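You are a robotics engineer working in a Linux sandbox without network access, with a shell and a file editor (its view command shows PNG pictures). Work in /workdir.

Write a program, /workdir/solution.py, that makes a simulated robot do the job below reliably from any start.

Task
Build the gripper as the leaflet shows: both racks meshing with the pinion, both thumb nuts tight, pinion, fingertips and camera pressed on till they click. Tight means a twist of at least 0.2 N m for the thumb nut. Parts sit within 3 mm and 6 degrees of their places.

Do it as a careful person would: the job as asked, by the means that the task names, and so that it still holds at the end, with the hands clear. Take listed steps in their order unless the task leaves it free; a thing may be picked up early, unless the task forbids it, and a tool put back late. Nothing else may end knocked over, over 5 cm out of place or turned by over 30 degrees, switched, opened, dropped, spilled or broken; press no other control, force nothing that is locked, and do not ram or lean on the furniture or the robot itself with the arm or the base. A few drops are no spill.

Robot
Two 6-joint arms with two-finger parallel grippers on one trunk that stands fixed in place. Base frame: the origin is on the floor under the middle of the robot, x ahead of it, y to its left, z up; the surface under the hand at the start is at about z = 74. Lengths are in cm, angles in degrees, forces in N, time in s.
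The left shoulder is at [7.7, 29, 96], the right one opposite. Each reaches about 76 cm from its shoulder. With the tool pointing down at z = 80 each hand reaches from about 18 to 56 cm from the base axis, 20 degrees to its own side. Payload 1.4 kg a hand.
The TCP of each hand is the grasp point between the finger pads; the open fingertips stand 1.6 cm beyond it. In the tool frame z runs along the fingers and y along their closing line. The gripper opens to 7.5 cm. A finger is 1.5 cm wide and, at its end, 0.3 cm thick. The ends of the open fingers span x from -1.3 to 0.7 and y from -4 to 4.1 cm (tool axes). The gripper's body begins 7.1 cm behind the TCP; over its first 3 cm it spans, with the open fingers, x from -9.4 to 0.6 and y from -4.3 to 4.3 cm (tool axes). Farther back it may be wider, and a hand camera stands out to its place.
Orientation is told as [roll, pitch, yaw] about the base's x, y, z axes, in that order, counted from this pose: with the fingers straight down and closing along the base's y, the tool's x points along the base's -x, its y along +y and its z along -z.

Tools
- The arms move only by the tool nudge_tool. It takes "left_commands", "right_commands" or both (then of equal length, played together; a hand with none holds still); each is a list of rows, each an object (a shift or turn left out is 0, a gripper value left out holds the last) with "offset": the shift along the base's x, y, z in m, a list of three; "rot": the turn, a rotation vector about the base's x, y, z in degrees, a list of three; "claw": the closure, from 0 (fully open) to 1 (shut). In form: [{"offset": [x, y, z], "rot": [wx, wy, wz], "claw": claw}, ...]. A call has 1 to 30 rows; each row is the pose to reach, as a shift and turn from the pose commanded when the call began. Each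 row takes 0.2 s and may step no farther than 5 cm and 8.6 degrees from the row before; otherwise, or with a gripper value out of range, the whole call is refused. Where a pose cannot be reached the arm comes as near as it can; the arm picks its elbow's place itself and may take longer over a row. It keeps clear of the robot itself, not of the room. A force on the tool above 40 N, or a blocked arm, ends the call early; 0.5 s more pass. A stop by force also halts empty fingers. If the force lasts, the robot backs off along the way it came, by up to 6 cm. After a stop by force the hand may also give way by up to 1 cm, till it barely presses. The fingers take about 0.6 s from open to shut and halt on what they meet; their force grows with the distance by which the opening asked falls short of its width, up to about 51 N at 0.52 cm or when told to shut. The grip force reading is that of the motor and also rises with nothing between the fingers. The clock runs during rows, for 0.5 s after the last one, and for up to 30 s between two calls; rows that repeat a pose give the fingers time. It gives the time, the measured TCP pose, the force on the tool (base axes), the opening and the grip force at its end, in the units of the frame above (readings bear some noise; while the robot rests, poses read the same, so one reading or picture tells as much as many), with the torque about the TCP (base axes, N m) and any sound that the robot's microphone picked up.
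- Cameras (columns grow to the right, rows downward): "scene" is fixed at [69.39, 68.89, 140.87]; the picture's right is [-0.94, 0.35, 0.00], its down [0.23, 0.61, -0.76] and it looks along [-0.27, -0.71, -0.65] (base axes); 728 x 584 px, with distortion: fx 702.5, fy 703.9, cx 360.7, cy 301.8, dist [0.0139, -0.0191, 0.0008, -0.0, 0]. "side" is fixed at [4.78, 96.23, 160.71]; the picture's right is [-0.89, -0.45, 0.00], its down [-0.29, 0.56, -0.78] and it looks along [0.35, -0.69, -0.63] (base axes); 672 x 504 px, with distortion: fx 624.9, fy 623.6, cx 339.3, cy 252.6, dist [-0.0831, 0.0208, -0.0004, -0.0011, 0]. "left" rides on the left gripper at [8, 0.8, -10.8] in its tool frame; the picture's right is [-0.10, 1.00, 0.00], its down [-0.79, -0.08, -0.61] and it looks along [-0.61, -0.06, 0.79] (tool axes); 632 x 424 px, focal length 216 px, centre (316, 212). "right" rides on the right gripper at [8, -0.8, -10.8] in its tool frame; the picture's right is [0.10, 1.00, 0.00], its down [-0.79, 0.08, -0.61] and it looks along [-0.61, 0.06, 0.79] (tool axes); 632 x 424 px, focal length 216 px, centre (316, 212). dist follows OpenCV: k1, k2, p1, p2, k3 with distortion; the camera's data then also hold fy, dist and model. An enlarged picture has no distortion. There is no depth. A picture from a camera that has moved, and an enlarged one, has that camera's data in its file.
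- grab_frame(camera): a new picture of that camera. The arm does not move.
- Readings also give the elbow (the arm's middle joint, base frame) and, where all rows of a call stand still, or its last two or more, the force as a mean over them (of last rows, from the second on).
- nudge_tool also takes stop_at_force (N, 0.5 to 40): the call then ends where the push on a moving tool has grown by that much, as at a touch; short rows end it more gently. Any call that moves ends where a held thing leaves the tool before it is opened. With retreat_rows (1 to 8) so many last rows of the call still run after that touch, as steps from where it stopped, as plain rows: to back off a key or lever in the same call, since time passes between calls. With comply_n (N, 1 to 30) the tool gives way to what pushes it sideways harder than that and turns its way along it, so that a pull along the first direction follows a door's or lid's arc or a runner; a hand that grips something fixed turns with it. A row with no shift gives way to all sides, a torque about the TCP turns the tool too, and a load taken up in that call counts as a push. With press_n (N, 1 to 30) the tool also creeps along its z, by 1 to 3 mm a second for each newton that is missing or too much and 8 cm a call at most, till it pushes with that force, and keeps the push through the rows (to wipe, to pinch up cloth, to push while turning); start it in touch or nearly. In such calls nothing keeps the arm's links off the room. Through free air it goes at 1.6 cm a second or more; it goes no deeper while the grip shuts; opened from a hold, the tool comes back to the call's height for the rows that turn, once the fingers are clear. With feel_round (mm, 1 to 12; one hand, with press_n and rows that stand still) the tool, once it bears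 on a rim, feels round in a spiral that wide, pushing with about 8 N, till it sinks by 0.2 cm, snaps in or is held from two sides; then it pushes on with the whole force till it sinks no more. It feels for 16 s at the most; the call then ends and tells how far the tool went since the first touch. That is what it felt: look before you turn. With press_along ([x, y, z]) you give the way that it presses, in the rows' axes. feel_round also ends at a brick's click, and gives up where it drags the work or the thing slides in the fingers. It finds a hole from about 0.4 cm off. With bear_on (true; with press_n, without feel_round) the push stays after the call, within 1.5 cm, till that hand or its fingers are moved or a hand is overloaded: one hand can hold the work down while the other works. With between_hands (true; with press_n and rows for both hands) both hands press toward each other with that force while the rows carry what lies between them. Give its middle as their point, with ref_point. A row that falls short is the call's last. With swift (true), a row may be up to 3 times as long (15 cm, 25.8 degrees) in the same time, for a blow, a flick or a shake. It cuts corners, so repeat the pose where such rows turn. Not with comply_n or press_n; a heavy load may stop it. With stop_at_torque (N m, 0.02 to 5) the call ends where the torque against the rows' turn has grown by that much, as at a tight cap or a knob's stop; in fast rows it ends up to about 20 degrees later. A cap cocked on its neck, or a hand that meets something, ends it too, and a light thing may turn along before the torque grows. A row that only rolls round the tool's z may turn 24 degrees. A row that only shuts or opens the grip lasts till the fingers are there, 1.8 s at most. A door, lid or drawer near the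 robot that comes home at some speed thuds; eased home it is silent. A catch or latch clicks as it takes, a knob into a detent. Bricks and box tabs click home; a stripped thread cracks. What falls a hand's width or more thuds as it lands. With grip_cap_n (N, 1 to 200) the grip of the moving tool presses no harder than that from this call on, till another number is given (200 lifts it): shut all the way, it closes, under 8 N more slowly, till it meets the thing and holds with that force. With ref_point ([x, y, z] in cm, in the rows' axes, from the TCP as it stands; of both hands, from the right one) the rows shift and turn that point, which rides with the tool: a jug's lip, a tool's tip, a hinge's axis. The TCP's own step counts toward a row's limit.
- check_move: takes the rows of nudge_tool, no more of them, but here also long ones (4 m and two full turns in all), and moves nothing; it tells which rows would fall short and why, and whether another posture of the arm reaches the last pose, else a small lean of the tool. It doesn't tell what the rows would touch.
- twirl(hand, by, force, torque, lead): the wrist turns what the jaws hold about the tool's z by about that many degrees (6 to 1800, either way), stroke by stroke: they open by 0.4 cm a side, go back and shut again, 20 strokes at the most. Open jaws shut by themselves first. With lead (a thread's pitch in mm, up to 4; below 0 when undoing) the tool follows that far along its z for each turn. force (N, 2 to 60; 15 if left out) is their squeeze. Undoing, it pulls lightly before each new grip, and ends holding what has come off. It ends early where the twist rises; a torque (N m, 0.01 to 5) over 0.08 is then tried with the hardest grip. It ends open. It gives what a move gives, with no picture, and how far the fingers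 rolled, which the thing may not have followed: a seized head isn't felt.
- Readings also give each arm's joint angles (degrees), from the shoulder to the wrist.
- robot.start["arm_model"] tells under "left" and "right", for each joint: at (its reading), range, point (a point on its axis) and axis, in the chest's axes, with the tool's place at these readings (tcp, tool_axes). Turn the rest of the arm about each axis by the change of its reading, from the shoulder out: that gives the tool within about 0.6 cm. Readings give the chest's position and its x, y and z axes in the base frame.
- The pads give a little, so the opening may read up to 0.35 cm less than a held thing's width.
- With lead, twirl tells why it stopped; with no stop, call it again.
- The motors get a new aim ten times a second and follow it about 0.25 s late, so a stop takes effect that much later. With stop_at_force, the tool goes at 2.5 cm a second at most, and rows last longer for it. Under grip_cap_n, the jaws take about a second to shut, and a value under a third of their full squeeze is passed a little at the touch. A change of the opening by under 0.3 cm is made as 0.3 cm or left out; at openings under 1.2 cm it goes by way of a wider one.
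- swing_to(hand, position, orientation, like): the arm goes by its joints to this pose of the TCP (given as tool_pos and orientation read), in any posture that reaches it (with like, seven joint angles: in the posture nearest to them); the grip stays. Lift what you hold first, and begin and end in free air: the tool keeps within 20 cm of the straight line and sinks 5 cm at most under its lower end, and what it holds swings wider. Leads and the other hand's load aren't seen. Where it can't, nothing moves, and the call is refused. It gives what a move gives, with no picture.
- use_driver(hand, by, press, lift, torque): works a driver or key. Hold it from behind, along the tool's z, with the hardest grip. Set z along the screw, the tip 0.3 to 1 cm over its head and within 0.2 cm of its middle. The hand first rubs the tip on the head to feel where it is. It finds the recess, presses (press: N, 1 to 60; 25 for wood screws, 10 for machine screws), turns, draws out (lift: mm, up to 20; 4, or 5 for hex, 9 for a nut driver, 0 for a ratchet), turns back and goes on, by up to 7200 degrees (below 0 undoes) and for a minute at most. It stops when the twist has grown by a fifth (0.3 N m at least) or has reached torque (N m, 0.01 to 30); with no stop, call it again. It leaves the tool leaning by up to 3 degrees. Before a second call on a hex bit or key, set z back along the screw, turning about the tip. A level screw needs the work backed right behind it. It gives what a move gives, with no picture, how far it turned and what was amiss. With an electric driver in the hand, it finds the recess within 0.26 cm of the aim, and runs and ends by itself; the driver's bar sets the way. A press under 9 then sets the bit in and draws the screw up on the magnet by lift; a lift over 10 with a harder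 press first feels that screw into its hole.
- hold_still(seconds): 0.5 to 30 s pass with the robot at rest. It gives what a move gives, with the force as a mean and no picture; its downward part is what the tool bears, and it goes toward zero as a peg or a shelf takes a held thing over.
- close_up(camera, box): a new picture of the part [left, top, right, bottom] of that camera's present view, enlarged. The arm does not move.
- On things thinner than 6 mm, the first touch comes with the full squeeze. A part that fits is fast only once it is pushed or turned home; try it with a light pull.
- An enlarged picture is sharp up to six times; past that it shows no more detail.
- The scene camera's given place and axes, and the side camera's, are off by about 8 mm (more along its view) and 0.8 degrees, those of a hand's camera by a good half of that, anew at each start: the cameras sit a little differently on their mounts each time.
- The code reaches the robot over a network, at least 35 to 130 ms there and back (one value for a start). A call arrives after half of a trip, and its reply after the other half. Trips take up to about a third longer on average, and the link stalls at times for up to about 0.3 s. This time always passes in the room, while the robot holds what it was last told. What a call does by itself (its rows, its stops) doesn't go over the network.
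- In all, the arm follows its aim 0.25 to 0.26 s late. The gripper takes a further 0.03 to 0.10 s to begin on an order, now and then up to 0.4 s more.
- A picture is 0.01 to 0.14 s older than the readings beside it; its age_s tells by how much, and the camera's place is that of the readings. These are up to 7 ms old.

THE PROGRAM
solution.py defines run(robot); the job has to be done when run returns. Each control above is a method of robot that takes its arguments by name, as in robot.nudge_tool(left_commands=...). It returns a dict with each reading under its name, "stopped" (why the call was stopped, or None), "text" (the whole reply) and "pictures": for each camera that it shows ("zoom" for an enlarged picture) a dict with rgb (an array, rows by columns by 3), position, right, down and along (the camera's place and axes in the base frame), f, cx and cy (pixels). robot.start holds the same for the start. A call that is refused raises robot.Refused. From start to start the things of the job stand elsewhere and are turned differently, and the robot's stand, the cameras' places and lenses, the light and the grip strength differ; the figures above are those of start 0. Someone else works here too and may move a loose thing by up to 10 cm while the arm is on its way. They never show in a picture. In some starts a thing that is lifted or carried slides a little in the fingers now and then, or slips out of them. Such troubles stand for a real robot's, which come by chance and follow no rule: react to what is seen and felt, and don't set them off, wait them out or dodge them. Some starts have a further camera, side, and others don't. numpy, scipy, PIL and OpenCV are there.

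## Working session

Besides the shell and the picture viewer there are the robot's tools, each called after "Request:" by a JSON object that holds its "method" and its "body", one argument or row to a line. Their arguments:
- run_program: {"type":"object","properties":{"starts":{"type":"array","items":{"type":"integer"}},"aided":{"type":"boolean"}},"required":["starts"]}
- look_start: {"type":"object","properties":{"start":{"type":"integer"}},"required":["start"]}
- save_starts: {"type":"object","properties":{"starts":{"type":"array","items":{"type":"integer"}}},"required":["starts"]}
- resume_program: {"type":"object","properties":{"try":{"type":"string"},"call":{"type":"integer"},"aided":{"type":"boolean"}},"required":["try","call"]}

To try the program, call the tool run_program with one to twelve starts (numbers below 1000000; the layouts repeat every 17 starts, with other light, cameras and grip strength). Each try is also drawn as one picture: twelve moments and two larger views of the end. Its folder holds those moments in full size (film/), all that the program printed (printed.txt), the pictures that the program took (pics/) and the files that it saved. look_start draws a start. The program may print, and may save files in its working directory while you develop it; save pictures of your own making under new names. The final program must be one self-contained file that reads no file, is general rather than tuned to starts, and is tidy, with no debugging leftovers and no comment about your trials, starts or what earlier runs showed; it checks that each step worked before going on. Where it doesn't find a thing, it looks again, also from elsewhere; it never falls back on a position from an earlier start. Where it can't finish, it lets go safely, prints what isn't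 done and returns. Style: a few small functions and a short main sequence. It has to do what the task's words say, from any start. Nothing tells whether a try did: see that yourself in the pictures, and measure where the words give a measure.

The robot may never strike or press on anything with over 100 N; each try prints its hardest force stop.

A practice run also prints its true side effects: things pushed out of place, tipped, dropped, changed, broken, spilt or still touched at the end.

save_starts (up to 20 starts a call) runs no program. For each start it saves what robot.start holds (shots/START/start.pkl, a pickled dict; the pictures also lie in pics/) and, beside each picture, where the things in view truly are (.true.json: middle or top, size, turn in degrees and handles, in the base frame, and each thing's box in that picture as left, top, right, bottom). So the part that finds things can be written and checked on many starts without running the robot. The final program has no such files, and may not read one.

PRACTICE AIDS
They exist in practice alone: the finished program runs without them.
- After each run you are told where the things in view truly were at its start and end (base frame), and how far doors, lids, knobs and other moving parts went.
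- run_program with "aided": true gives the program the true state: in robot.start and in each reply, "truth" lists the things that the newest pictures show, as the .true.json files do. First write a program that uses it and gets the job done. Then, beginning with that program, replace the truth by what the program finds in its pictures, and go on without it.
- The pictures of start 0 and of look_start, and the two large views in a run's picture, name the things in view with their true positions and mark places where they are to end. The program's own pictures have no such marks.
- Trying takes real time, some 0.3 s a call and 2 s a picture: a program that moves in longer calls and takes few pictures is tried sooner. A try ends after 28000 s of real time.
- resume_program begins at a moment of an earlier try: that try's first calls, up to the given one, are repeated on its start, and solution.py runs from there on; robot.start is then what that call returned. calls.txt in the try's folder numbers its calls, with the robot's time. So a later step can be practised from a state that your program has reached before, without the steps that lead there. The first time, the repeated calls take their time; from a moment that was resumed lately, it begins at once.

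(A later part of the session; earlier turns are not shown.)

```bash
cd /workdir; cat src/c_arm.py src/d_world.py
```

```text
# ---------------------------------------------------------------- the arms

JOINTS = [0, 1, 3, 4, 5, 6]
DOWN = spin(180, Y)
FRICTION = np.array([0.3, 1.2, 0.7, 0.6, 0.72, 0.65]) * DEG
LEAST_STEP = np.array([0.25, 0.65, 0.35, 0.45, 0.22, 0.3]) * DEG
KICK, KICK_YIELD = np.array([0.5, 2.8, 1.2, 1.05, 0.7, 0.7]) * DEG, np.array([0.35, 0.5, 0.35, 0.4, 0.33, 0.33])
STIFFNESS = np.array([80, 80, 80, 40, 10, 10]) * 100.0
LOWEST = np.array([-90, -90, 20, -90, 15, -180]) * DEG
OPEN = 7.5


def tool_pose(at, yaw=0, lean=0):
    """Fingers down at this point; the hand then leans toward its camera's side by `lean` degrees."""
    return pose(at) @ spin(yaw) @ spin(-lean, Y) @ DOWN


class Arm:
    """One arm with its hand and camera. Joint angles are the motors' readings; poses are true ones."""

    def __init__(self, robot, side):
        self.robot, self.side = robot, side
        model, chest = robot.start["arm_model"][side], np.round(robot.start["chest position"], 1)
        self.home, self.limits = np.radians(model["at"])[JOINTS], np.radians(model["range"])[JOINTS]
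        self.pivots, self.axes = np.array(model["point"])[JOINTS] + chest, unit(np.array(model["axis"])[JOINTS])
        self.home_tool = pose(model["tcp"] + chest, Rotation.from_matrix(np.array(model["tool_axes"]).T).as_matrix())
        self.bias, self.sounds, self.held, self.adrift = np.zeros(6), "", None, False
        self.read(robot.start)
        self.lens = Picture(robot.start["pictures"][side])
        self.mount = inv(self.chain(self.q)[0]) @ self.lens.camera
        self.aim, self.opening = self.chain(self.q)[0], OPEN

    def chain(self, q):
        """The tool's pose, its Jacobian and the joints' places for these angles of the links."""
        T, axes, pivots = np.eye(4), [], []
        for axis, pivot, angle in zip(self.axes, self.pivots, q - self.home):
            axes.append(T[:3, :3] @ axis)
            pivots.append(apply(T, pivot))
            R = cv2.Rodrigues(axis * angle)[0]
            T = T @ pose(pivot - R @ pivot, R)
        T = T @ self.home_tool
        return T, np.c_[np.cross(axes, T[:3, 3] - pivots), axes].T, np.array(pivots)

    def tool(self, q=None):
        return self.chain((self.q if q is None else q) + self.bias)[0]

    def jacobian(self, q=None):
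        return self.chain((self.q if q is None else q) + self.bias)[1]

    def angles(self, T):
        """Joint angles for a stack of tool poses, in closed form; nan where the arm is too short."""
        (a0, n, _, _, a4, a5), (p0, p1, p2, p3, p4, p5) = self.axes, self.pivots
        wrist0 = p4 + a4 * ((p5 - p4) @ a4)
        R = T[..., :3, :3] @ self.home_tool[:3, :3].T
        wrist = R @ (wrist0 - self.home_tool[:3, 3]) + T[..., :3, 3]
        d0 = angle_about(a0, wrist0 - p0, wrist - p0)
        roll_axis = turned(a0, -d0, R @ a5)
        yaw_axis = unit(np.cross(n, roll_axis)) * np.sign(np.cross(n, a5) @ a4)
        pitch = angle_about(n, a4, yaw_axis)
        d4 = angle_about(a4, a5, turned(n, -pitch, roll_axis))
        d5 = -angle_about(a5, a4, (turned(a0, d0, yaw_axis)[..., None, :] @ R)[..., 0, :])
        reach = p0 + turned(a0, -d0, wrist - p0) - turned(n, pitch, wrist0 - p3) - p1
        upper, fore = p2 - p1, p3 - p2
        cosine = ((reach ** 2).sum(-1) - upper @ upper - fore @ fore) / 2 / np.sqrt((upper @ upper) * (fore @ fore))
        d2 = np.arccos(np.where(np.abs(cosine) < 1, cosine, np.nan)) - angle_about(n, upper, fore)
        d1 = angle_about(n, upper + turned(n, d2, fore), reach)
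        q = self.home + np.stack([d0, d1, d2, pitch - d1 - d2, d4, d5], -1) - self.bias
        return (q + np.pi) % (2 * np.pi) - np.pi

    def room(self, q):
        """The least angle that the joints have left before their ends, in degrees."""
        low = np.maximum(self.limits[:, 0], LOWEST)
        return np.nan_to_num(np.minimum(q - low, self.limits[:, 1] - q).min(-1) / DEG, nan=-99)

    def solve(self, T):
        q = self.angles(T)
        if self.room(q) < -3:
            raise Trouble(f"the {self.side} arm cannot reach")
        F, J, _ = self.chain(q + self.bias)
        return (q + np.linalg.solve(J, error(F, T))).clip(*(self.limits + [0.3 * DEG, -0.3 * DEG]).T)

    def lifted(self, q, height):
        """A posture near q with the tool at least this high, as far as the arm's length allows."""
        goal, weights = self.tool(q), np.array([1, 1, 3, 6, 6, 6])
        if goal[2, 3] > height - 0.1:
            return q
        goal[2, 3] = height
        for _ in range(6):
            T, J, _ = self.chain(q + self.bias)
            q = q + np.linalg.lstsq(np.vstack([J * weights[:, None], 6 * np.eye(6)]),
                                    np.r_[error(T, goal) * weights, np.zeros(6)], rcond=None)[0]
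            q = q.clip(np.maximum(self.limits[:, 0] + DEG, LOWEST), self.limits[:, 1] - DEG)
        return q

    def read(self, reply):
        """Takes the readings over; the tool's pose makes the coarsely given joint angles finer."""
        q = np.radians(reply[self.side + "_joint angles"])[JOINTS]
        turn = Rotation.from_euler("xyz", reply[self.side + "_orientation"], degrees=True).as_matrix()
        self.reading = pose(reply[self.side + "_tool_pos"], turn) @ DOWN
        F, J, _ = self.chain(q)
        weights = np.array([0.1, 0.1, 0.1, 1, 1, 1])
        self.q = q + np.linalg.lstsq(np.vstack([J * weights[:, None], np.eye(6)]),
                                     np.r_[error(F, self.reading) * weights, np.zeros(6)], rcond=None)[0]
        self.gap, self.reply = reply[self.side + "_finger_gap"], reply
        self.sounds += str(reply.get("heard", ""))

    def rows(self, path, pace=1.0):
        """The motors' aims along a path of joint angles, with as many in between as the step limits ask."""
        aims, last = [], self.aim
        for q in path:
            step = error(last, self.chain(q)[0])
            n = int(max(np.linalg.norm(step[:3]) / 4.5, np.linalg.norm(step[3:]) / (8 * DEG)) / pace) + 1
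            aims += [pose(last[:3, 3] + step[:3] * k / n, pose(turn=step[3:] * k / n)[:3, :3] @ last[:3, :3])
                     for k in range(1, n + 1)]
            last = aims[-1]
        return aims

    def commands(self, aims):
        steps = [error(self.aim, aim) for aim in aims]
        return {self.side + "_commands": [dict(offset=(s[:3] / 100).tolist(), rot=(s[3:] / DEG).tolist(),
                                               claw=float(np.clip(1 - self.opening / OPEN, 0, 1))) for s in steps]}

    def play(self, path, pace=1.0, **options):
        aims = self.rows(path, pace)
        for k in range(0, len(aims), 30):
            reply = self.robot.nudge_tool(**self.commands(aims[k:k + 30]), **options)
            self.aim = aims[k:k + 30][-1]
            self.read(reply)
            if reply["stopped"] or "out of reach" in reply["text"]:
                self.aim = self.reading
                if "now the measured one" not in reply["text"]:
                    self.anchor()
                raise Trouble(f"the {self.side} arm was stopped: {reply['stopped'] or 'out of reach'}")

    def rest(self):
        """Takes the strain off the joints."""
        self.play([self.q])

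    def anchor(self):
        """Makes the motors' aim known again, in free air."""
        angles = Rotation.from_matrix((self.reading @ DOWN)[:3, :3]).as_euler("xyz", degrees=True)
        self.aim = self.reading
        try:
            self.read(self.robot.swing_to(hand=self.side, position=self.aim[:3, 3].tolist(), orientation=angles.tolist()))
            self.adrift = False
        except self.robot.Refused:
            self.adrift = True

    def open_to(self, gap, **options):
        self.opening = min(gap, OPEN)
        self.play([self.q] * 2, **options)

    def follow(self, path, pace=1.0, **options):
        """Goes along a path of joint angles, leading each joint by the lag that its friction causes."""
        path = np.array([self.q, *path])
        moves = np.diff(path, axis=0)
        total = np.abs(moves).sum(0)
        lead = FRICTION * np.clip(moves / (np.abs(moves).max(0) * 0.15 + 1e-9), -1, 1) * np.clip(total / (0.3 * DEG), 0, 1)
        self.play([path[0] + lead[0], *(path[1:] + lead), path[-1] + lead[-1], path[-1]], pace, **options)

    def round_about(self, start, point, degrees, step, sink=0.0):
        """The joints' path that turns the hand from pose `start` about the upright line through a point."""
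        return [self.solve(pose(point - sink * s * Z) @ spin(degrees * s) @ pose(-point) @ start)
                for s in np.linspace(0, 1, int(abs(degrees) / step) + 2)]

    def line(self, T, step=1.5):
        """Moves the tool straight to T."""
        start = self.tool()
        way = error(start, T)
        n = int(max(np.linalg.norm(way[:3]) / step, np.linalg.norm(way[3:]) / (6 * DEG))) + 1
        self.follow([self.solve(pose(start[:3, 3] + way[:3] * k / n, pose(turn=way[3:] * k / n)[:3, :3] @ start[:3, :3]))
                     for k in range(1, n + 1)])

    def rise(self, height):
        """Lifts the tool straight up, as far as the arm's length allows."""
        self.follow([self.lifted(self.q, self.tool()[2, 3] + up) for up in np.linspace(0, height, int(height / 1.2) + 2)[1:]])

    def settle(self, T, tolerance=(0.15, 0.15, 0.12)):
        """Works off what friction has left of the way to T, with the outer joints alone as it gets less."""
        for tries in range(5):
            miss = error(self.tool(), T)
            if np.all(np.abs(miss[:3]) < tolerance) and np.linalg.norm(miss[3:]) < 1.5 * DEG:
                return
            weights = np.array([1, 1, 1, 8, 8, 8])
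            J, free = self.jacobian() * weights[:, None], np.ones(6, bool)
            while free.any():
                step = np.zeros(6)
                step[free] = np.linalg.lstsq(J[:, free], miss * weights, rcond=None)[0]
                share = np.where(free, np.abs(step) / LEAST_STEP, 9)
                if share.min() > 0.75:
                    break
                free[share.argmin()] = False
            step = np.sign(step) * np.maximum(np.abs(step), LEAST_STEP) * free
            self.play([self.q + step + np.sign(step) * FRICTION] * 3 + [self.q + step])

    def pulse(self, step):
        """Turns joints by less than their friction lets them follow, with one short kick."""
        kick = np.sign(step) * (KICK + np.abs(step) / KICK_YIELD)
        self.play([self.q + np.where(np.abs(step) > 0.03 * DEG, kick, 0), self.q + step])

    def miss(self, part, target, lever):
        """The joints' step that brings the held part to the target, by the shoulder (joint 1) and the wrist.

        Also gives how far beside it and how tilted the part would end by the shoulder's share alone;
        its turn about the upright counts with this lever.
        """
        at = self.tool() @ part
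        J = self.jacobian()
        J[:3] += np.cross(J[3:].T, at[:3, 3] - self.tool()[:3, 3]).T
        rows, joints = ([0, 1, 2, 5], [1, 3, 4, 5]) if lever else ([0, 1, 2], [1, 3, 4])
        step, way = np.zeros(6), error(at, target)
        if not lever:
            way[3:] = np.cross(at[:3, 2], target[:3, 2])
        step[joints] = np.linalg.solve(J[np.ix_(rows, joints)], way[rows])
        way -= J[:, 1] * step[1]
        return step, max(np.hypot(*way[:2]), abs(way[5]) * lever), np.hypot(*way[3:5])

    def trim(self, part, target, lever):
        """Sets the wrist so that the shoulder alone will bring the held part to the target."""
        for tries in range(10):
            step, beside, _ = self.miss(part, target, lever)
            if beside < 0.03 + 0.004 * tries:
                break
            step[1] = 0
            self.pulse(step.clip(-0.8 * DEG, 0.8 * DEG))
        return tries

    def dip(self, depth):
        """Lowers the tool (or raises it) with the shoulder alone, so that the other joints stay stuck."""
        step = np.eye(6)[1] * -depth / self.jacobian()[2, 1]
        lead = np.sign(step) * FRICTION * 1.15
        self.play([self.q + lead + step * s for s in (0, 0.4, 0.7, 1, 1)] + [self.q + step])

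    def load(self, q, point, force):
        """By how much the motors have to lead the joints to push straight down on a point with this force."""
        T, J, _ = self.chain(q + self.bias)
        lead = -force * (J[2] + np.cross(J[3:].T, point - T[:3, 3])[:, 2]) / STIFFNESS
        return lead + FRICTION * np.clip(lead / FRICTION, -1, 1) * [0, 1, 0.5, 0, 0, 0]

    def press(self, point, force):
        lead = self.load(self.q, point, force)
        with suppress(Trouble):
            self.play([self.q + lead * s for s in (0.2, 0.4, 0.6, 0.8, 1, 1, 1)])
        log("press", force, self.reply[self.side + "_wrist_force"], self.sounds)
        self.rest()

    def look(self, points=None, margin=0.5):
        """A picture of the hand camera: the whole view, or enlarged round these points."""
        self.lens.camera = self.tool() @ self.mount
        if points is None:
            data = self.robot.grab_frame(camera=self.side)["pictures"][self.side]
        else:
            uv, size = self.lens.pixels(points), self.lens.size
            depth = max(apply(inv(self.lens.camera), points)[:, 2].mean(), 5)
            half = size / 2 * np.clip(((np.ptp(uv, axis=0) + 2 * margin * self.lens.f / depth) / size).max(), 1 / 6, 0.99)
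            middle = ((uv.min(0) + uv.max(0)) / 2).clip(half, size - half)
            box = np.r_[middle - half, middle + half].round().astype(int).tolist()
            data = self.robot.close_up(camera=self.side, box=box)["pictures"]["zoom"]
        picture = Picture(data, self.lens.camera)
        picture.blockers = [(jaws_shape(self.gap), self.tool(), 0.04)]
        return picture

    def find_mount(self):
        """Finds from its view of the open fingers how the camera sits on the hand."""
        picture = self.look(apply(self.tool(), np.array([[0, -5.5, 1.5], [0, 5.5, 1.5], [0, -5.5, -3.5], [0, 5.5, -3.5]])), 1)
        picture.blockers, jaws = [], [(jaws_shape(self.gap), np.eye(4))]
        T = picture.slide(jaws, self.tool(), 1.3)[0]
        T, score = fit([picture], jaws, T, [0.5] * 3 + [0.007] * 3, 16, prior=self.tool())
        if score > 0.5:
            self.mount = inv(T) @ picture.camera
        return score > 0.5
# ---------------------------------------------------------------- what stands on the table

CELL = 0.5
GRID = np.stack(np.meshgrid(np.arange(0, 100, CELL), np.arange(-80, 80, CELL), [TABLE], indexing="ij"), -1)[:, :, 0]


@cache
def hand_points(gap):
    """Points on the hand, its camera and its wrist in the tool frame, and the room that each needs."""
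    points = []
    for z in (1.55, 1.0, 0.4, -0.3, -1.2, -2.2, -3.2, -4.3, -5.6, -7.1):
        back = np.interp(z, (-5.6, -4.3, -1.2, 1.55), (-9.4, -4.33, -2.57, -0.6))
        thick = np.interp(z, (-5.6, -4.3, -1.2, 1.55), (2.6, 2.0, 0.76, 0.28))
        for x, k in product(np.linspace(back, 0.66, int((0.66 - back) / (0.75 - 0.1 * z)) + 2), (1, -1)):
            points += [(x, k * (gap / 2 + t), z) for t in (0, thick)]
    points += product(np.linspace(-9.4, 0.6, 8), np.linspace(-4.6, 4.6, 7), (-7.1,))
    points += [(-4.4 + x, y, z) for z in range(-9, -25, -2) for x, y in ring(3.1 if z > -16 else 4.8, 12)]
    down, along = np.array([-0.79, 0, -0.61]), np.array([-0.61, 0, 0.79])
    points += [[8, y, -10.8] + a * down + b * along for y, a, b in product((-2, -0.7, 0.7, 2), (-1.2, 0, 1.2), (0, -2.3))]
    points += [(x, 0, -12) for x in range(1, 8)]
    points = np.array(points)
    return points, np.clip(0.07 * (1.55 - points[:, 2]), 0, 0.6)


def off_board(points):
    """How far these points are from the board that carries the arms."""
    outside = np.stack([points[..., 0] - 14.3, np.abs(points[..., 2] - 87.5) - 2.5])
    return np.linalg.norm(outside.clip(0), axis=0) + outside.max(0).clip(max=0)


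def leeway(arm, q, points):
    """How far these points of the hand keep from where the robot, going by its motors, would stop the arm."""
    return off_board(apply(arm.chain(q)[0], points)).min() - 2.7


def bulk(arm, q):
    """Points that stand for the hand and the arm, each with how thick it is there."""
    T, _, joints = arm.chain(q + arm.bias)
    hand, limbs = apply(T, hand_points(arm.gap)[0][::4]), np.linspace(joints[1:3], joints[2:4], 7).reshape(-1, 3)
    return np.vstack([hand, limbs]), np.r_[np.full(len(hand), 0.5), np.full(len(limbs), 4.5)]


def apart(one, other):
    return (cdist(one[0], other[0]) - one[1][:, None] - other[1]).min()


class Thing:
    """A part or a stand with its pose; a held part has its pose in the tool frame, and the width that is held."""

    def __init__(self, name, T, shape=None, width=None):
        self.name, self.T, self.shape, self.width = name, T, shape or SHAPES[name], width

    @property
    def middle(self):
        return apply(self.T, self.shape.middle)

    @property
    def top(self):
        return apply(self.T, self.shape.vertices)[:, 2].max()


class Table:
    """The loose parts, the body with the parts built in so far, and whatever else is in the way."""

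    def __init__(self, arms):
        self.arms, self.loose, self.stands = arms, [], []
        self.lost, self.trying, self.shunned = None, None, []  # a lost part's last place; (arm, tool pose) tried and failed
        self.body, self.built, self.helper = None, [("body", np.eye(4))], None
        self.mat, self.heights = np.ones(GRID.shape[:2], np.uint8), np.zeros(GRID.shape[:2])

    def things(self, but=None):
        built = [Thing(name, self.body @ at) for name, at in self.built] if self.body is not None else []
        return [thing for thing in self.loose + self.stands + built if thing is not but]

    def add(self, thing):
        thing.T = raised(thing.T, max(TABLE - apply(thing.T, thing.shape.vertices)[:, 2].min(), 0))
        self.loose.append(thing)
        if thing.name in STANDS and thing.T[2, 2] > 0.9 and thing.T[2, 3] > TABLE + 0.7:
            self.stands.append(Thing("stand", thing.T, STANDS[thing.name][1]))

    def blockers(self, point, but=None):
        """The things that may hide something near the point."""
        return [(thing.shape, thing.T, 0.1) for thing in self.things(but)
                if np.linalg.norm(thing.middle - point) < 16 and thing not in self.stands]

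    def assembly(self):
        return [(SHAPES[name], at) for name, at in self.built]

    def seat(self):
        """Where the next part of the leaflet goes, in the base frame."""
        name, parent, at = STEPS[len(self.built) - 1]
        if name == "rack":
            at = at @ pose(PITCH_RADIUS * rotvec(self.built[2][1])[2] * X)
        return self.body @ self.built[parent][1] @ at

    def mate(self):
        """Which of the built-in parts the next one has to suit."""
        name, parent, _ = STEPS[len(self.built) - 1]
        return 2 if name == "rack" else parent

    def cell(self, points):
        index = np.round((points[..., :2] - GRID[0, 0, :2]) / CELL).astype(int).clip(0, np.array(self.mat.shape) - 1)
        return index[..., 0], index[..., 1]

    def votes(self, pictures, things=()):
        """For each cell, the share of the pictures that show neither the mat there nor one of these things."""
        seen, taken = 0.05, 0.0
        for picture in pictures:
            known = picture.silhouette([*picture.blockers, *((thing.shape, thing.T) for thing in things)])
            clear = 1 - cv2.dilate(known, np.ones((9, 9)))
            weight = (np.linalg.norm(GRID - picture.camera[:3, 3], axis=-1) / 35).clip(1) ** -4
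            seen += weight * picture.on_grid(clear, GRID + 0.8 * Z)
            taken += weight * picture.on_grid(clear & cv2.dilate(1 - picture.mat(), np.ones((3, 3))), GRID + 0.8 * Z)
        return taken / seen, seen > 0.1

    def chart(self, pictures):
        """Maps the mat; what stands beyond it, like the leaflet, is taken to rise steeply from its edge."""
        share, seen = self.votes(pictures)
        near, sure = (cv2.morphologyEx(((share > least) | ~seen).astype(np.uint8), cv2.MORPH_OPEN, np.ones((21, 21)))
                      for least in (0.25, 0.5))
        self.mat = 1 - cv2.dilate(near, np.ones((5, 5)))
        self.heights = (2.5 * CELL * cv2.distanceTransform(sure, cv2.DIST_L2, 3)).clip(0, 25) * (GRID[..., 0] > 48)

    def clearance(self, points, room, things):
        """How much more than the room they need the points keep from the table and from these things."""
        least = (points[:, 2] - room - TABLE - self.heights[self.cell(points)]).min() + 0.1
        for thing in things:
            near = np.linalg.norm(points - thing.middle, axis=1) < thing.shape.radius + 3
            if near.any():
                least = min(least, (thing.shape.distance(apply(inv(thing.T), points[near])) - room[near]).min())
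        return least

    def other(self, arm):
        return self.arms[arm is self.arms[0]]

    def route(self, arm, T):
        """The joints' path to pose T, in an arc just high enough to clear everything; and its room to spare."""
        points, room = hand_points(max(arm.gap, arm.opening))
        if arm.held:
            load = apply(arm.held.T, arm.held.shape.cloud())
            points, room = np.vstack([points, load]), np.r_[room, np.zeros(len(load))]
        things, goal, other, ways = self.things(), arm.solve(T), bulk(self.other(arm), self.other(arm).q), []

        def spare(q):
            return np.array([self.clearance(apply(arm.tool(q), points), room, things) - 2.2,
                             leeway(arm, q, points) - 1.5, apart(bulk(arm, q), other) - 4.5])
        first, last = ((spare(q) - 0.3).clip(max=0) for q in (arm.q, goal))
        excused = first, np.minimum(first, last) * [0, 1, 1], last
        for height in min(arm.tool()[2, 3], T[2, 3]) + np.array([0, 2, 4, 7, 10, 14, 18, 22]):
            corners = [arm.q, arm.lifted(arm.q, height), arm.lifted(goal, height), goal]
            path = [(a + (b - a) * s, less) for a, b, less in zip(corners, corners[1:], excused) if np.any(a != b)
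                    for s in np.linspace(0, 1, int((np.abs(b - a) * [1.5, 1.5, 1, 1, 1, 0.6]).max() / (4.5 * DEG)) + 2)[1:]]
            ways.append(([q for q, _ in path] or [goal], min(((spare(q) - less).min() for q, less in path), default=1)))
            if ways[-1][1] > 0:
                break
        return max(ways, key=lambda way: way[1])

    def travel(self, arm, T):
        path, spare = self.route(arm, T)
        log("travel", arm.side, spare) if spare <= 0 else None
        arm.follow(path)
        if arm.adrift:
            arm.anchor()

    def make_way(self, worker=None):
        """Sends every arm but the worker to its own side, clear of the work."""
        order, self.helper = sorted(self.arms, key=lambda arm: arm is not self.helper), None
        for arm in order:
            side = 1 if arm.side == "left" else -1
            away = tool_pose([20, side * 54, TABLE + 24], side * 60, 10)
            if arm is not worker and np.linalg.norm(arm.tool()[:3, 3] - away[:3, 3]) > 8:
                self.travel(arm, away)
```

```bash
cd /workdir; cat src/e_find.py
```

```text
# ---------------------------------------------------------------- finding things

LAID_OUT = dict(tip=spin(90, Y), camera=spin(90, X))
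OVERVIEWS = dict(left=[(29, 22, -12), (44, 22, 12), (44, 46, 12), (29, 46, -12)],
                 right=[(29, -2, -12), (44, -2, 12), (44, -26, 12), (29, -26, -12)])


def measure(arm, shapes, T, spread, slide=0.0, blockers=()):
    """Looks closely at a group of shapes that should be near pose T; gives its pose and a score."""
    picture = arm.look(np.vstack([apply(T @ at, shape.vertices) for shape, at in shapes]), 0.5 + slide)
    start = picture.slide(shapes, T, slide, blockers, level_=True)[0] if slide else T
    return fit([picture], shapes, start, spread, 12 if spread[0] < 1 else 24, blockers, axes=np.eye(4))


def calibration_views(table, arm, point, count):
    """Arm postures, as unlike each other as can be, from which the camera sees the point well."""
    random, found, (points, room) = np.random.default_rng(0), [], hand_points(OPEN)
    for _ in range(2500):
        at = [*point[:2], TABLE] + random.uniform([-22, -18, 14], [6, 18, 22])
        T = tool_pose(at, random.uniform(-130, 130), random.uniform(-25, 35))
        seen = apply(inv(T @ arm.mount), point)
        if abs(seen[0]) < 0.6 * seen[2] and -0.55 * seen[2] < seen[1] < -0.05 * seen[2] and np.linalg.norm(seen) < 38:
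            q = arm.angles(T)
            if arm.room(q) > 10 and 45 * DEG < q[2] < 130 * DEG and leeway(arm, q, points) > 3 and table.clearance(apply(T, points), room, []) > 7:
                found.append(q)
    chosen = sorted(found, key=lambda q: np.abs(q - arm.q).sum())[:1]
    while 0 < len(chosen) < count:
        chosen.append(max(found, key=lambda q: np.linalg.norm((chosen - q) * [2, 2, 2, 1.5, 1.5, 0.7], axis=1).min()))
    return chosen[:1] + sorted(chosen[1:], key=lambda q: q[5])


def adjust(arms, sightings, mark):
    """Fits the joints' offsets and the mark's place to sightings: (arm, angles, the mark's pose in the camera)."""
    def placed(x):
        return pose([*x[12:14], 0]) @ mark @ spin(x[14])

    def misfit(x):
        bias, place = dict(zip(arms, x[:12].reshape(2, 6))), placed(x)
        misses = [change(place, arm.chain(q + bias[arm])[0] @ arm.mount @ seen) / np.repeat([0.12, 0.3 * DEG], 3)
                  for arm, q, seen in sightings]
        return np.concatenate([*misses, x[:12] / (2 * DEG), x[12:] / 10])
    x = least_squares(misfit, np.r_[arms[0].bias, arms[1].bias, 0, 0, 0], loss="soft_l1", x_scale="jac").x
    arms[0].bias, arms[1].bias = x[:6], x[6:12]
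    return placed(x)


def calibrate(table, cover):
    """Finds each arm's joint offsets by looking at the cover plate from several postures."""
    sightings = []
    for arm in table.arms[::-1]:
        table.make_way(arm)
        seen = 0
        for q in calibration_views(table, arm, cover.middle, 8):
            table.travel(arm, arm.tool(q))
            T, score = measure(arm, alone("cover"), cover.T, [2, 2, 2, 0.06, 0.06, 0.1], 4 if seen < 3 else 1.5)
            log("calibrate", arm.side, score, error(cover.T, T))
            if score > 0.5:
                seen += 1
                sightings.append((arm, arm.q, inv(arm.lens.camera) @ T))
                cover.T = adjust(table.arms, sightings, cover.T)
        if seen < 3:
            raise Trouble(f"the {arm.side} hand's camera does not make out the cover plate")


def spot_cover(pictures):
    """The cover plate, as the best match among the orange patches that have the mat round them."""
    found = []
    for picture in pictures:
        against_red, against_blue = picture.hues()
        orange = ((against_red < -0.35) & (against_blue > 0.1)).astype(np.uint8)
        for outline in cv2.findContours(orange, cv2.RETR_EXTERNAL, cv2.CHAIN_APPROX_SIMPLE)[0]:
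            flat = picture.on_plane(outline[:, 0], TABLE + 2)[:, :2].astype(np.float32)
            if 50 < cv2.contourArea(flat) < 130:
                found += recognise(picture, np.array([*cv2.minAreaRect(flat)[0], TABLE]), ["cover"], [], loose=1.5)[:1]
    if not found:
        raise Trouble("the cover plate is not to be seen")
    return max(found, key=lambda guess: guess[0])[1]


def same_way(name, A, B, within=0.2):
    """Whether a part looks about the same in these two orientations."""
    return np.abs(A[:3, :3] @ twins(name)[:, :3, :3] - B[:3, :3]).max((1, 2)).min() < within


@cache
def sides(name):
    """The orientations in which a part can rest on the table, the upright one first."""
    shape, found = SHAPES[name], [np.eye(4)]
    centre = np.average([solid.mean(0) for solid in shape.solids], 0, [ConvexHull(solid).volume for solid in shape.solids])
    planes = ConvexHull(shape.vertices).equations
    for down, offset in zip(planes[:, :3], planes[:, 3]):
        foot = centre - down * (centre @ down + offset)
        others = planes[planes[:, :3] @ down < 0.999]
        stable = (others[:, :3] @ foot + others[:, 3]).max() < -0.02
        known = any((twins(name)[:, :3, :3] @ -side[2, :3] @ down).max() > 0.97 for side in found)
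        if stable and not known and not (name in ("spacer", "bearing") and down[2] > 0.9):
            found.append(pose(turn=Rotation.align_vectors([-Z], [down])[0].as_matrix()))
    return found


@cache
def orientations(name, fallen):
    found = []
    for side, yaw in product(sides(name) if fallen else [LAID_OUT.get(name, np.eye(4))], range(0, 360, 15)):
        if not any(same_way(name, spin(yaw) @ side, other, 0.1) for other in found):
            found.append(spin(yaw) @ side)
    return found


def recognise(picture, point, names, blockers, fallen=False, loose=0.4):
    """Tries these parts on what stands out from the mat near the point; gives (evidence, thing), the best first."""
    scale = 4 if picture.f > 400 else 2
    standing = cv2.resize(1 - 2 * picture.mat().astype(np.float32), picture.size // scale, interpolation=cv2.INTER_AREA)
    standing *= 1 - picture.silhouette([*picture.blockers, *blockers], scale)
    rough, found = [], []
    for name in names:
        ways = [(R, *STANDS[name]) for R in orientations(name, False) if name in STANDS]
        ways += [(R, 0) for R in orientations(name, fallen) if fallen or not ways]
        for R, height, *stand in ways:
            shapes = [SHAPES[name], *stand]
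            rough.append((*picture.cut_out(shapes, raised(laid(name, R, point[:2]), height), standing, 3), name, shapes))
    rough.sort(key=lambda guess: -guess[1])
    for k, (T, match, name, shapes) in enumerate(rough):
        if match > 0.5 * rough[0][1] and sum(guess[2] == name for guess in rough[:k]) < (14 if name == "tip" else 6) * (1 + 2 * fallen):
            middle, tilt = apply(T, shapes[0].middle), 0.1 if fallen else 0.05 * loose
            starts = [pose(middle) @ spin(turn) @ pose(-middle) @ T for turn in ((-5, 0, 5) if shapes[0].radius > 3 else (0,))]
            T = max((picture.slide(alone(name), start, 1.2, blockers, True) for start in starts), key=lambda slid: slid[1])[0]
            T, score = fit([picture], alone(name), T, [0.5, 0.5, loose, tilt, tilt, 0.2], 12, blockers, axes=np.eye(4))
            if score > 0.3:
                match = max(picture.cut_out(shapes, T, standing, 0)[1], 0)
                found.append((picture.evidence(shapes[0], T, blockers) * match, Thing(name, T)))
    return sorted(found, key=lambda guess: -guess[0])


def viewpoint(table, point, used):
    """An arm and a pose for a close look at the point, from another side than along the used rays."""
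    options, (points, room) = [], hand_points(OPEN)
    views = list(product(range(-150, 151, 25), (28, 40, 52), (12, 25), (28, 35, 44)))
    rays = np.array([apply(spin(yaw) @ spin(-tilt, Y), -Z) for yaw, tilt, _, _ in views])
    tools = np.array([tool_pose(point - ray * distance, yaw, tilt - off) @ pose([-8, 0, 10.8])
                      for ray, (yaw, tilt, off, distance) in zip(rays, views)])
    for arm in table.arms:
        q = arm.angles(tools)
        cost = [distance / 12 + abs(tilt - 40) / 30 for _, tilt, _, distance in views] + 0.3 * np.abs(q - arm.q).sum(1)
        cost += sum(6 * (rays @ ray - 0.4).clip(0) for ray in used)
        usable = (arm.room(q) > 6) & (q[:, 2] < 135 * DEG) & (tools[:, 2, 3] > TABLE + 12)
        options += [(cost[k], arm, tools[k], rays[k]) for k in np.flatnonzero(usable)]
    for _, arm, T, ray in sorted(options, key=lambda option: option[0]):
        sight = point - ray * np.arange(3, 20.0)[:, None]
        if (leeway(arm, arm.angles(T), points) > 2 and table.clearance(apply(T, points), room, table.things()) > 3
                and table.clearance(sight, np.zeros(len(sight)), table.things()) > 0.7 and off_board(sight).min() > 1.3):
            return arm, T, ray
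    return None, None, None


def identify(table, point, size, names, fallen=False):
    """Looks at what stands near the point, from further sides while in doubt; gives the part or None."""
    rays, tally = [], []
    for look in range(3):
        arm, T, ray = viewpoint(table, point, rays)
        if arm is None:
            break
        rays.append(ray)
        table.make_way(arm)
        table.travel(arm, T)
        picture = arm.look(point + size * np.array([X, -X, Y, -Y, 0.8 * Z]), 1.5)
        found = recognise(picture, point, names, table.blockers(point), fallen)
        log("identify", point.round(1), size, [(thing.name, round(float(evidence), 1)) for evidence, thing in found[:2]])
        found = [(evidence, thing) for evidence, thing in found if evidence > 1.15 * thing.shape.radius
                 and all(other.shape.distance(apply(inv(other.T), thing.middle)) > 0.3 for other in table.loose)]
        if not found:
            if look:
                break
            continue
        point, counted = found[0][1].middle, []
        for evidence, thing in found:
            if np.linalg.norm(thing.middle - point) < 1.5:
                entry = next((e for e in tally if e[1].name == thing.name and same_way(thing.name, e[1].T, thing.T)), None)
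                if entry is None:
                    tally.append(entry := [0, thing])
                if not any(entry is other for other in counted):
                    entry[:] = entry[0] + evidence, thing
                    counted.append(entry)
        tally.sort(key=lambda entry: -entry[0])
        if tally[0][0] - (tally[1][0] if tally[1:] else 0) > 1.5:
            break
    return tally[0][1] if tally else None


def unknown_spots(table, pictures, least):
    """Where on the mat at least this share of the pictures shows something unknown: the middles and sizes."""
    share = table.votes(pictures, table.things())[0] * table.mat * (GRID[..., 0] < 73) * (np.abs(GRID[..., 1]) < 68)
    count, labels = cv2.connectedComponents((share > least).astype(np.uint8))
    spots = []
    for patch in (GRID[labels == k] + 0.8 * Z for k in range(1, count)):
        patch = patch[np.linalg.norm(patch - patch[(cdist(patch, patch) < 4).sum(1).argmax()], axis=1) < 8.5]
        if len(patch) > 2:
            spots.append((patch.mean(0), np.linalg.norm(patch - patch.mean(0), axis=1).max() + 1.5))
    return spots


def missing(table):
    wanted = Counter(["body"] * (table.body is None) + [step[0] for step in STEPS[len(table.built) - 1:]])
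    return list(wanted - Counter(thing.name for thing in table.loose))


def explore(table, pictures, near=None):
    """Identifies the unknown spots of these pictures, until no part is missing or no spot is left.

    With `near`, the spots closest to that point come first, and a part may lie on any side.
    """
    tried, here, shares, fallen = [], pictures[-1].camera[:3, 3], [0.68, 0.45, 0.28], near is not None

    def turn(spot):
        return np.linalg.norm(spot[0] - near) if fallen else np.linalg.norm((spot[0] - here) * [0.5, 1, 0]) + 2 * spot[0][1]
    while missing(table) and shares and len(tried) < (8 if fallen else 40):
        spots = [(point, size) for point, size in unknown_spots(table, pictures, shares[0])
                 if all(np.linalg.norm(point - other) > 1.5 for other in tried)]
        if not spots:
            shares.pop(0)
            continue
        here, size = min(spots, key=turn)
        thing = identify(table, here, min(size, 9), missing(table) if fallen else list(SHAPES), fallen)
        if thing is None or np.linalg.norm(thing.middle - here) < 1.5 + thing.shape.radius / 2:
            tried.append(here)
        if thing:
            table.add(thing)


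def overview(table):
    """Whole pictures of the table from above, each with the arm and its joint angles."""
    views = []
    for arm in table.arms:
        table.make_way(arm)
        for x, y, lean in OVERVIEWS[arm.side]:
            table.travel(arm, tool_pose([x, y, TABLE + 20], 0, lean))
            views.append((arm, arm.q, arm.look()))
    return views


def survey(table):
    """Calibrates the arms and finds all parts."""
    if not all(arm.find_mount() or arm.find_mount() for arm in table.arms):
        raise Trouble("a hand's camera does not make out the fingers")
    views = overview(table)
    pictures = [picture for _, _, picture in views]
    table.chart(pictures)
    cover = spot_cover(pictures)
    cover.T = raised(level(cover.T), TABLE + STANDS["cover"][0] - cover.T[2, 3])
    calibrate(table, cover)
    table.add(cover)
    for arm, q, picture in views:
        picture.camera, picture.blockers = arm.tool(q) @ arm.mount, [(jaws_shape(OPEN), arm.tool(q), 0.04)]
    table.chart(pictures)
    explore(table, pictures)


def search(table, afresh):
    """Looks for the missing parts: from two sides round the place where one got lost, then all over the table."""
    near, pictures, rays = np.array([38, 0, TABLE]) if table.lost is None else np.r_[table.lost[:2], TABLE + 1], [], []
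    for _ in range(2 if missing(table) and not afresh else 0):
        arm, T, ray = viewpoint(table, near, rays)
        if arm:
            table.make_way(arm)
            table.travel(arm, T)
            pictures.append(arm.look())
            rays.append(ray)
    if pictures:
        explore(table, pictures, near)
    if missing(table):
        explore(table, [picture for _, _, picture in overview(table)], near)


# ---------------------------------------------------------------- watching the work

# How far a built-in part may shift and turn in its seat.
PLAY = dict(servo=[0.04, 0.04, 0.01, 0.003, 0.003, 0.01], pinion=[0.04, 0.04, 0.01, 0.003, 0.003, 0.06],
            rack=[0.15, 0.03, 0.01, 0.005, 0.002, 0.005], finger=[0.1, 0.05, 0.01, 0.006, 0.006, 0.03],
            nut=[0.01, 0.01, 0.15, 0.002, 0.002, 0.001])


def holding(arm):
    return arm.held is not None and -0.5 < arm.gap - arm.held.width < 0.3


def carried(arm):
    return [(arm.held.shape, arm.tool() @ arm.held.T, 0.08)] if arm.held else []


def check_hold(arm, others=(), blockers=()):
    """Measures how the held part sits in the fingers, where it may have slid; other pictures tell its depth."""
    held, shapes, tool = arm.held, alone(arm.held.name), arm.tool()
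    if not holding(arm):
        raise Trouble(f"the {held.name} is not in the hand")
    pictures = [arm.look(apply(tool @ held.T, held.shape.vertices), 0.8), *others]
    ray = unit((tool @ held.T - pictures[0].camera)[:3, 3])

    def best(starts, spread):
        return max((fit(pictures, shapes, start, spread, 12, blockers, axes=tool) for start in starts), key=lambda found: found[1])
    T, score = best([pose(ray * depth) @ tool @ held.T for depth in (0, -0.22, 0.22)[:1 + 2 * len(others)]], [0.15] * 3 + [0.03] * 3)
    first = score  # dev
    if score < 0.5:
        slid = best([pictures[0].slide(shapes, tool @ pose(Z) @ spin(turn, Y) @ pose(-Z) @ held.T, 1.3, blockers)[0]
                     for turn in (0, -8, 8, -16, 16, -28, 28)], [0.3, 0.15, 0.3, 0.03, 0.1, 0.03])
        T, score = slid if slid[1] > score + 0.06 else (T, score)
    log("held", len(others), first, score, error(held.T, inv(tool) @ T), "gap", arm.gap - held.width)
    if score < 0.3:
        raise Trouble(f"the {held.name} sits askew in the hand")
    held.T = inv(tool) @ T


def refit(table, pictures, k, spread=None, blockers=()):
    """Fits the k-th built-in part alone; gives its pose on the body, and a score."""
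    name, at = table.built[k]
    others = [(shape, table.body @ T, 0.0) for i, (shape, T) in enumerate(table.assembly()) if i != k]
    T, score = fit(pictures, alone(name), table.body @ at, spread or PLAY[name], 12 if spread else 8, [*others, *blockers])
    log("refit", name, len(pictures), score, change(table.body @ at, T))
    return (inv(table.body) @ T if score > 0.35 else at), score


def find_body(table, arm, slide=0.0):
    """Measures where the assembly stands; gives the picture."""
    shapes, T, blockers = table.assembly(), table.body, carried(arm)
    picture = arm.look(np.vstack([apply(T @ at, shape.vertices) for shape, at in shapes]), 0.5 + slide)

    def fitted(T):
        return fit([picture], shapes, T, [0.5, 0.5, 0.25, 0.009, 0.009, 0.06], 16, blockers, raised(level(T), TABLE - T[2, 3]))
    T, score = fitted(picture.slide(shapes, T, slide, blockers, level_=True)[0] if slide else T)
    log("body", score, error(table.body, T))
    if score < 0.4:
        picture = arm.look()
        slid = [picture.slide(shapes, table.body @ spin(yaw), 12, blockers, level_=True) for yaw in range(0, 360, 6)]
        T, score = max((fitted(T) for T, _ in sorted(slid, key=lambda guess: -guess[1])[:8]), key=lambda guess: guess[1])
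        log("body again", score, error(table.body, T))
        table.body = T if score > 0.4 else table.body
        raise Trouble("the body is not where it was")
    table.body = T
    return picture


@cache
def side_views():
    """Tool poses that look at the origin from low down, in rows of the same direction, and their distances."""
    ways = list(product((0, -30, 30), (8, 24), (26, 33, 41)))
    tools = [[tool_pose(apply(spin(yaw) @ spin(-tilt, Y), distance * Z), yaw + pan, tilt - off) @ pose([-8, 0, 10.8])
              for pan, off, distance in ways] for yaw, tilt in product(range(0, 360, 15), (50, 60, 70))]
    return np.array(tools), np.array(ways)[:, 2]


def post_helper(table, arm, height):
    """Brings the other hand to where it best sees the depth of the held part, this high over its seat."""
    helper, held, T = table.other(arm), arm.held, raised(table.seat(), height)
    tool, middle, (points, room) = T @ inv(held.T), apply(T, held.shape.middle), hand_points(OPEN)
    ray, lens, mate = unit(middle - (tool @ arm.mount)[:3, 3]), helper.lens, table.mate()
    blockers = [(jaws_shape(held.width), tool, 0.05), (held.shape, T, -0.03)] + [b[:2] + (-0.03,) for b in table.blockers(middle)]
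    tools = pose(middle) @ side_views()[0]
    q = helper.angles(tools)
    cost = np.where((helper.room(q) > 5) & (q[..., 2] < 140 * DEG), 2 * np.log(side_views()[1]) + 0.1 * np.abs(q - helper.q).sum(-1), np.inf)
    for k in np.flatnonzero(np.isfinite(cost).any(1)):
        lens.camera = tools[k, 0] @ helper.mount
        seen, uv, normals = lens.edges(held.shape, T, blockers, 2)
        cost[k] -= np.log(1 + (((lens.pixels(seen + ray) - uv) * normals).sum(1) ** 2).sum())
        cost[k] -= 0.5 * np.log(5 + len(lens.edges(SHAPES[table.built[mate][0]], table.body @ table.built[mate][1], blockers, 2)[0]))
    worker = [bulk(arm, arm.q), bulk(arm, arm.solve(raised(tool, -height)))]
    for index in zip(*np.unravel_index(np.argsort(cost, None)[:np.isfinite(cost).sum()], cost.shape)):
        if (leeway(helper, q[index], points) > 2 and min(apart(bulk(helper, q[index]), other) for other in worker) > 6
                and table.clearance(apply(tools[index], points), room, table.things()) > 2.5 and table.route(helper, tools[index])[1] > 0):
            log("helper", index[0] // 3 * 15, (50, 60, 70)[index[0] % 3], index[1], cost[index], cost.min())
            table.helper = helper
            return table.travel(helper, tools[index])
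    log("helper none")


def side_picture(table, arm):
    """The helper's picture of the work as a list, with its camera placed by the assembly; empty if that fails."""
    if table.helper is None:
        return []
    shapes, blockers = table.assembly(), carried(arm)
    placed = [(shape, table.body @ at, 0) for shape, at in shapes] + blockers
    picture = table.helper.look(np.vstack([apply(T, shape.vertices) for shape, T, _ in placed]), 0.8)
    picture.blockers += [(jaws_shape(arm.gap), arm.tool(), 0.1)] + [(thing.shape, thing.T, 0.2) for thing in table.loose
                                                                    if np.linalg.norm(thing.middle - table.body[:3, 3]) < 20]
    T, score = fit([picture], shapes, picture.slide(shapes, table.body, 1.0, blockers)[0], [0.3] * 3 + [0.01] * 3, 12, blockers)
    log("side", score, error(table.body, T))
    picture.camera = table.body @ inv(T) @ picture.camera
    return [picture] if score > 0.4 else []


def sight(table, arm, slide=0.0):
    """Measures the assembly, the held part and the part that it has to suit; gives how far it is off its seat."""
    pictures = [find_body(table, arm, slide), *side_picture(table, arm)]
    check_hold(arm, pictures[1:], [(shape, table.body @ at, 0.0) for shape, at in table.assembly()])
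    k = table.mate()
    if table.built[k][0] in PLAY:
        table.built[k] = table.built[k][0], refit(table, pictures, k, None, carried(arm))[0]
    return error(table.seat(), arm.tool() @ arm.held.T)
```

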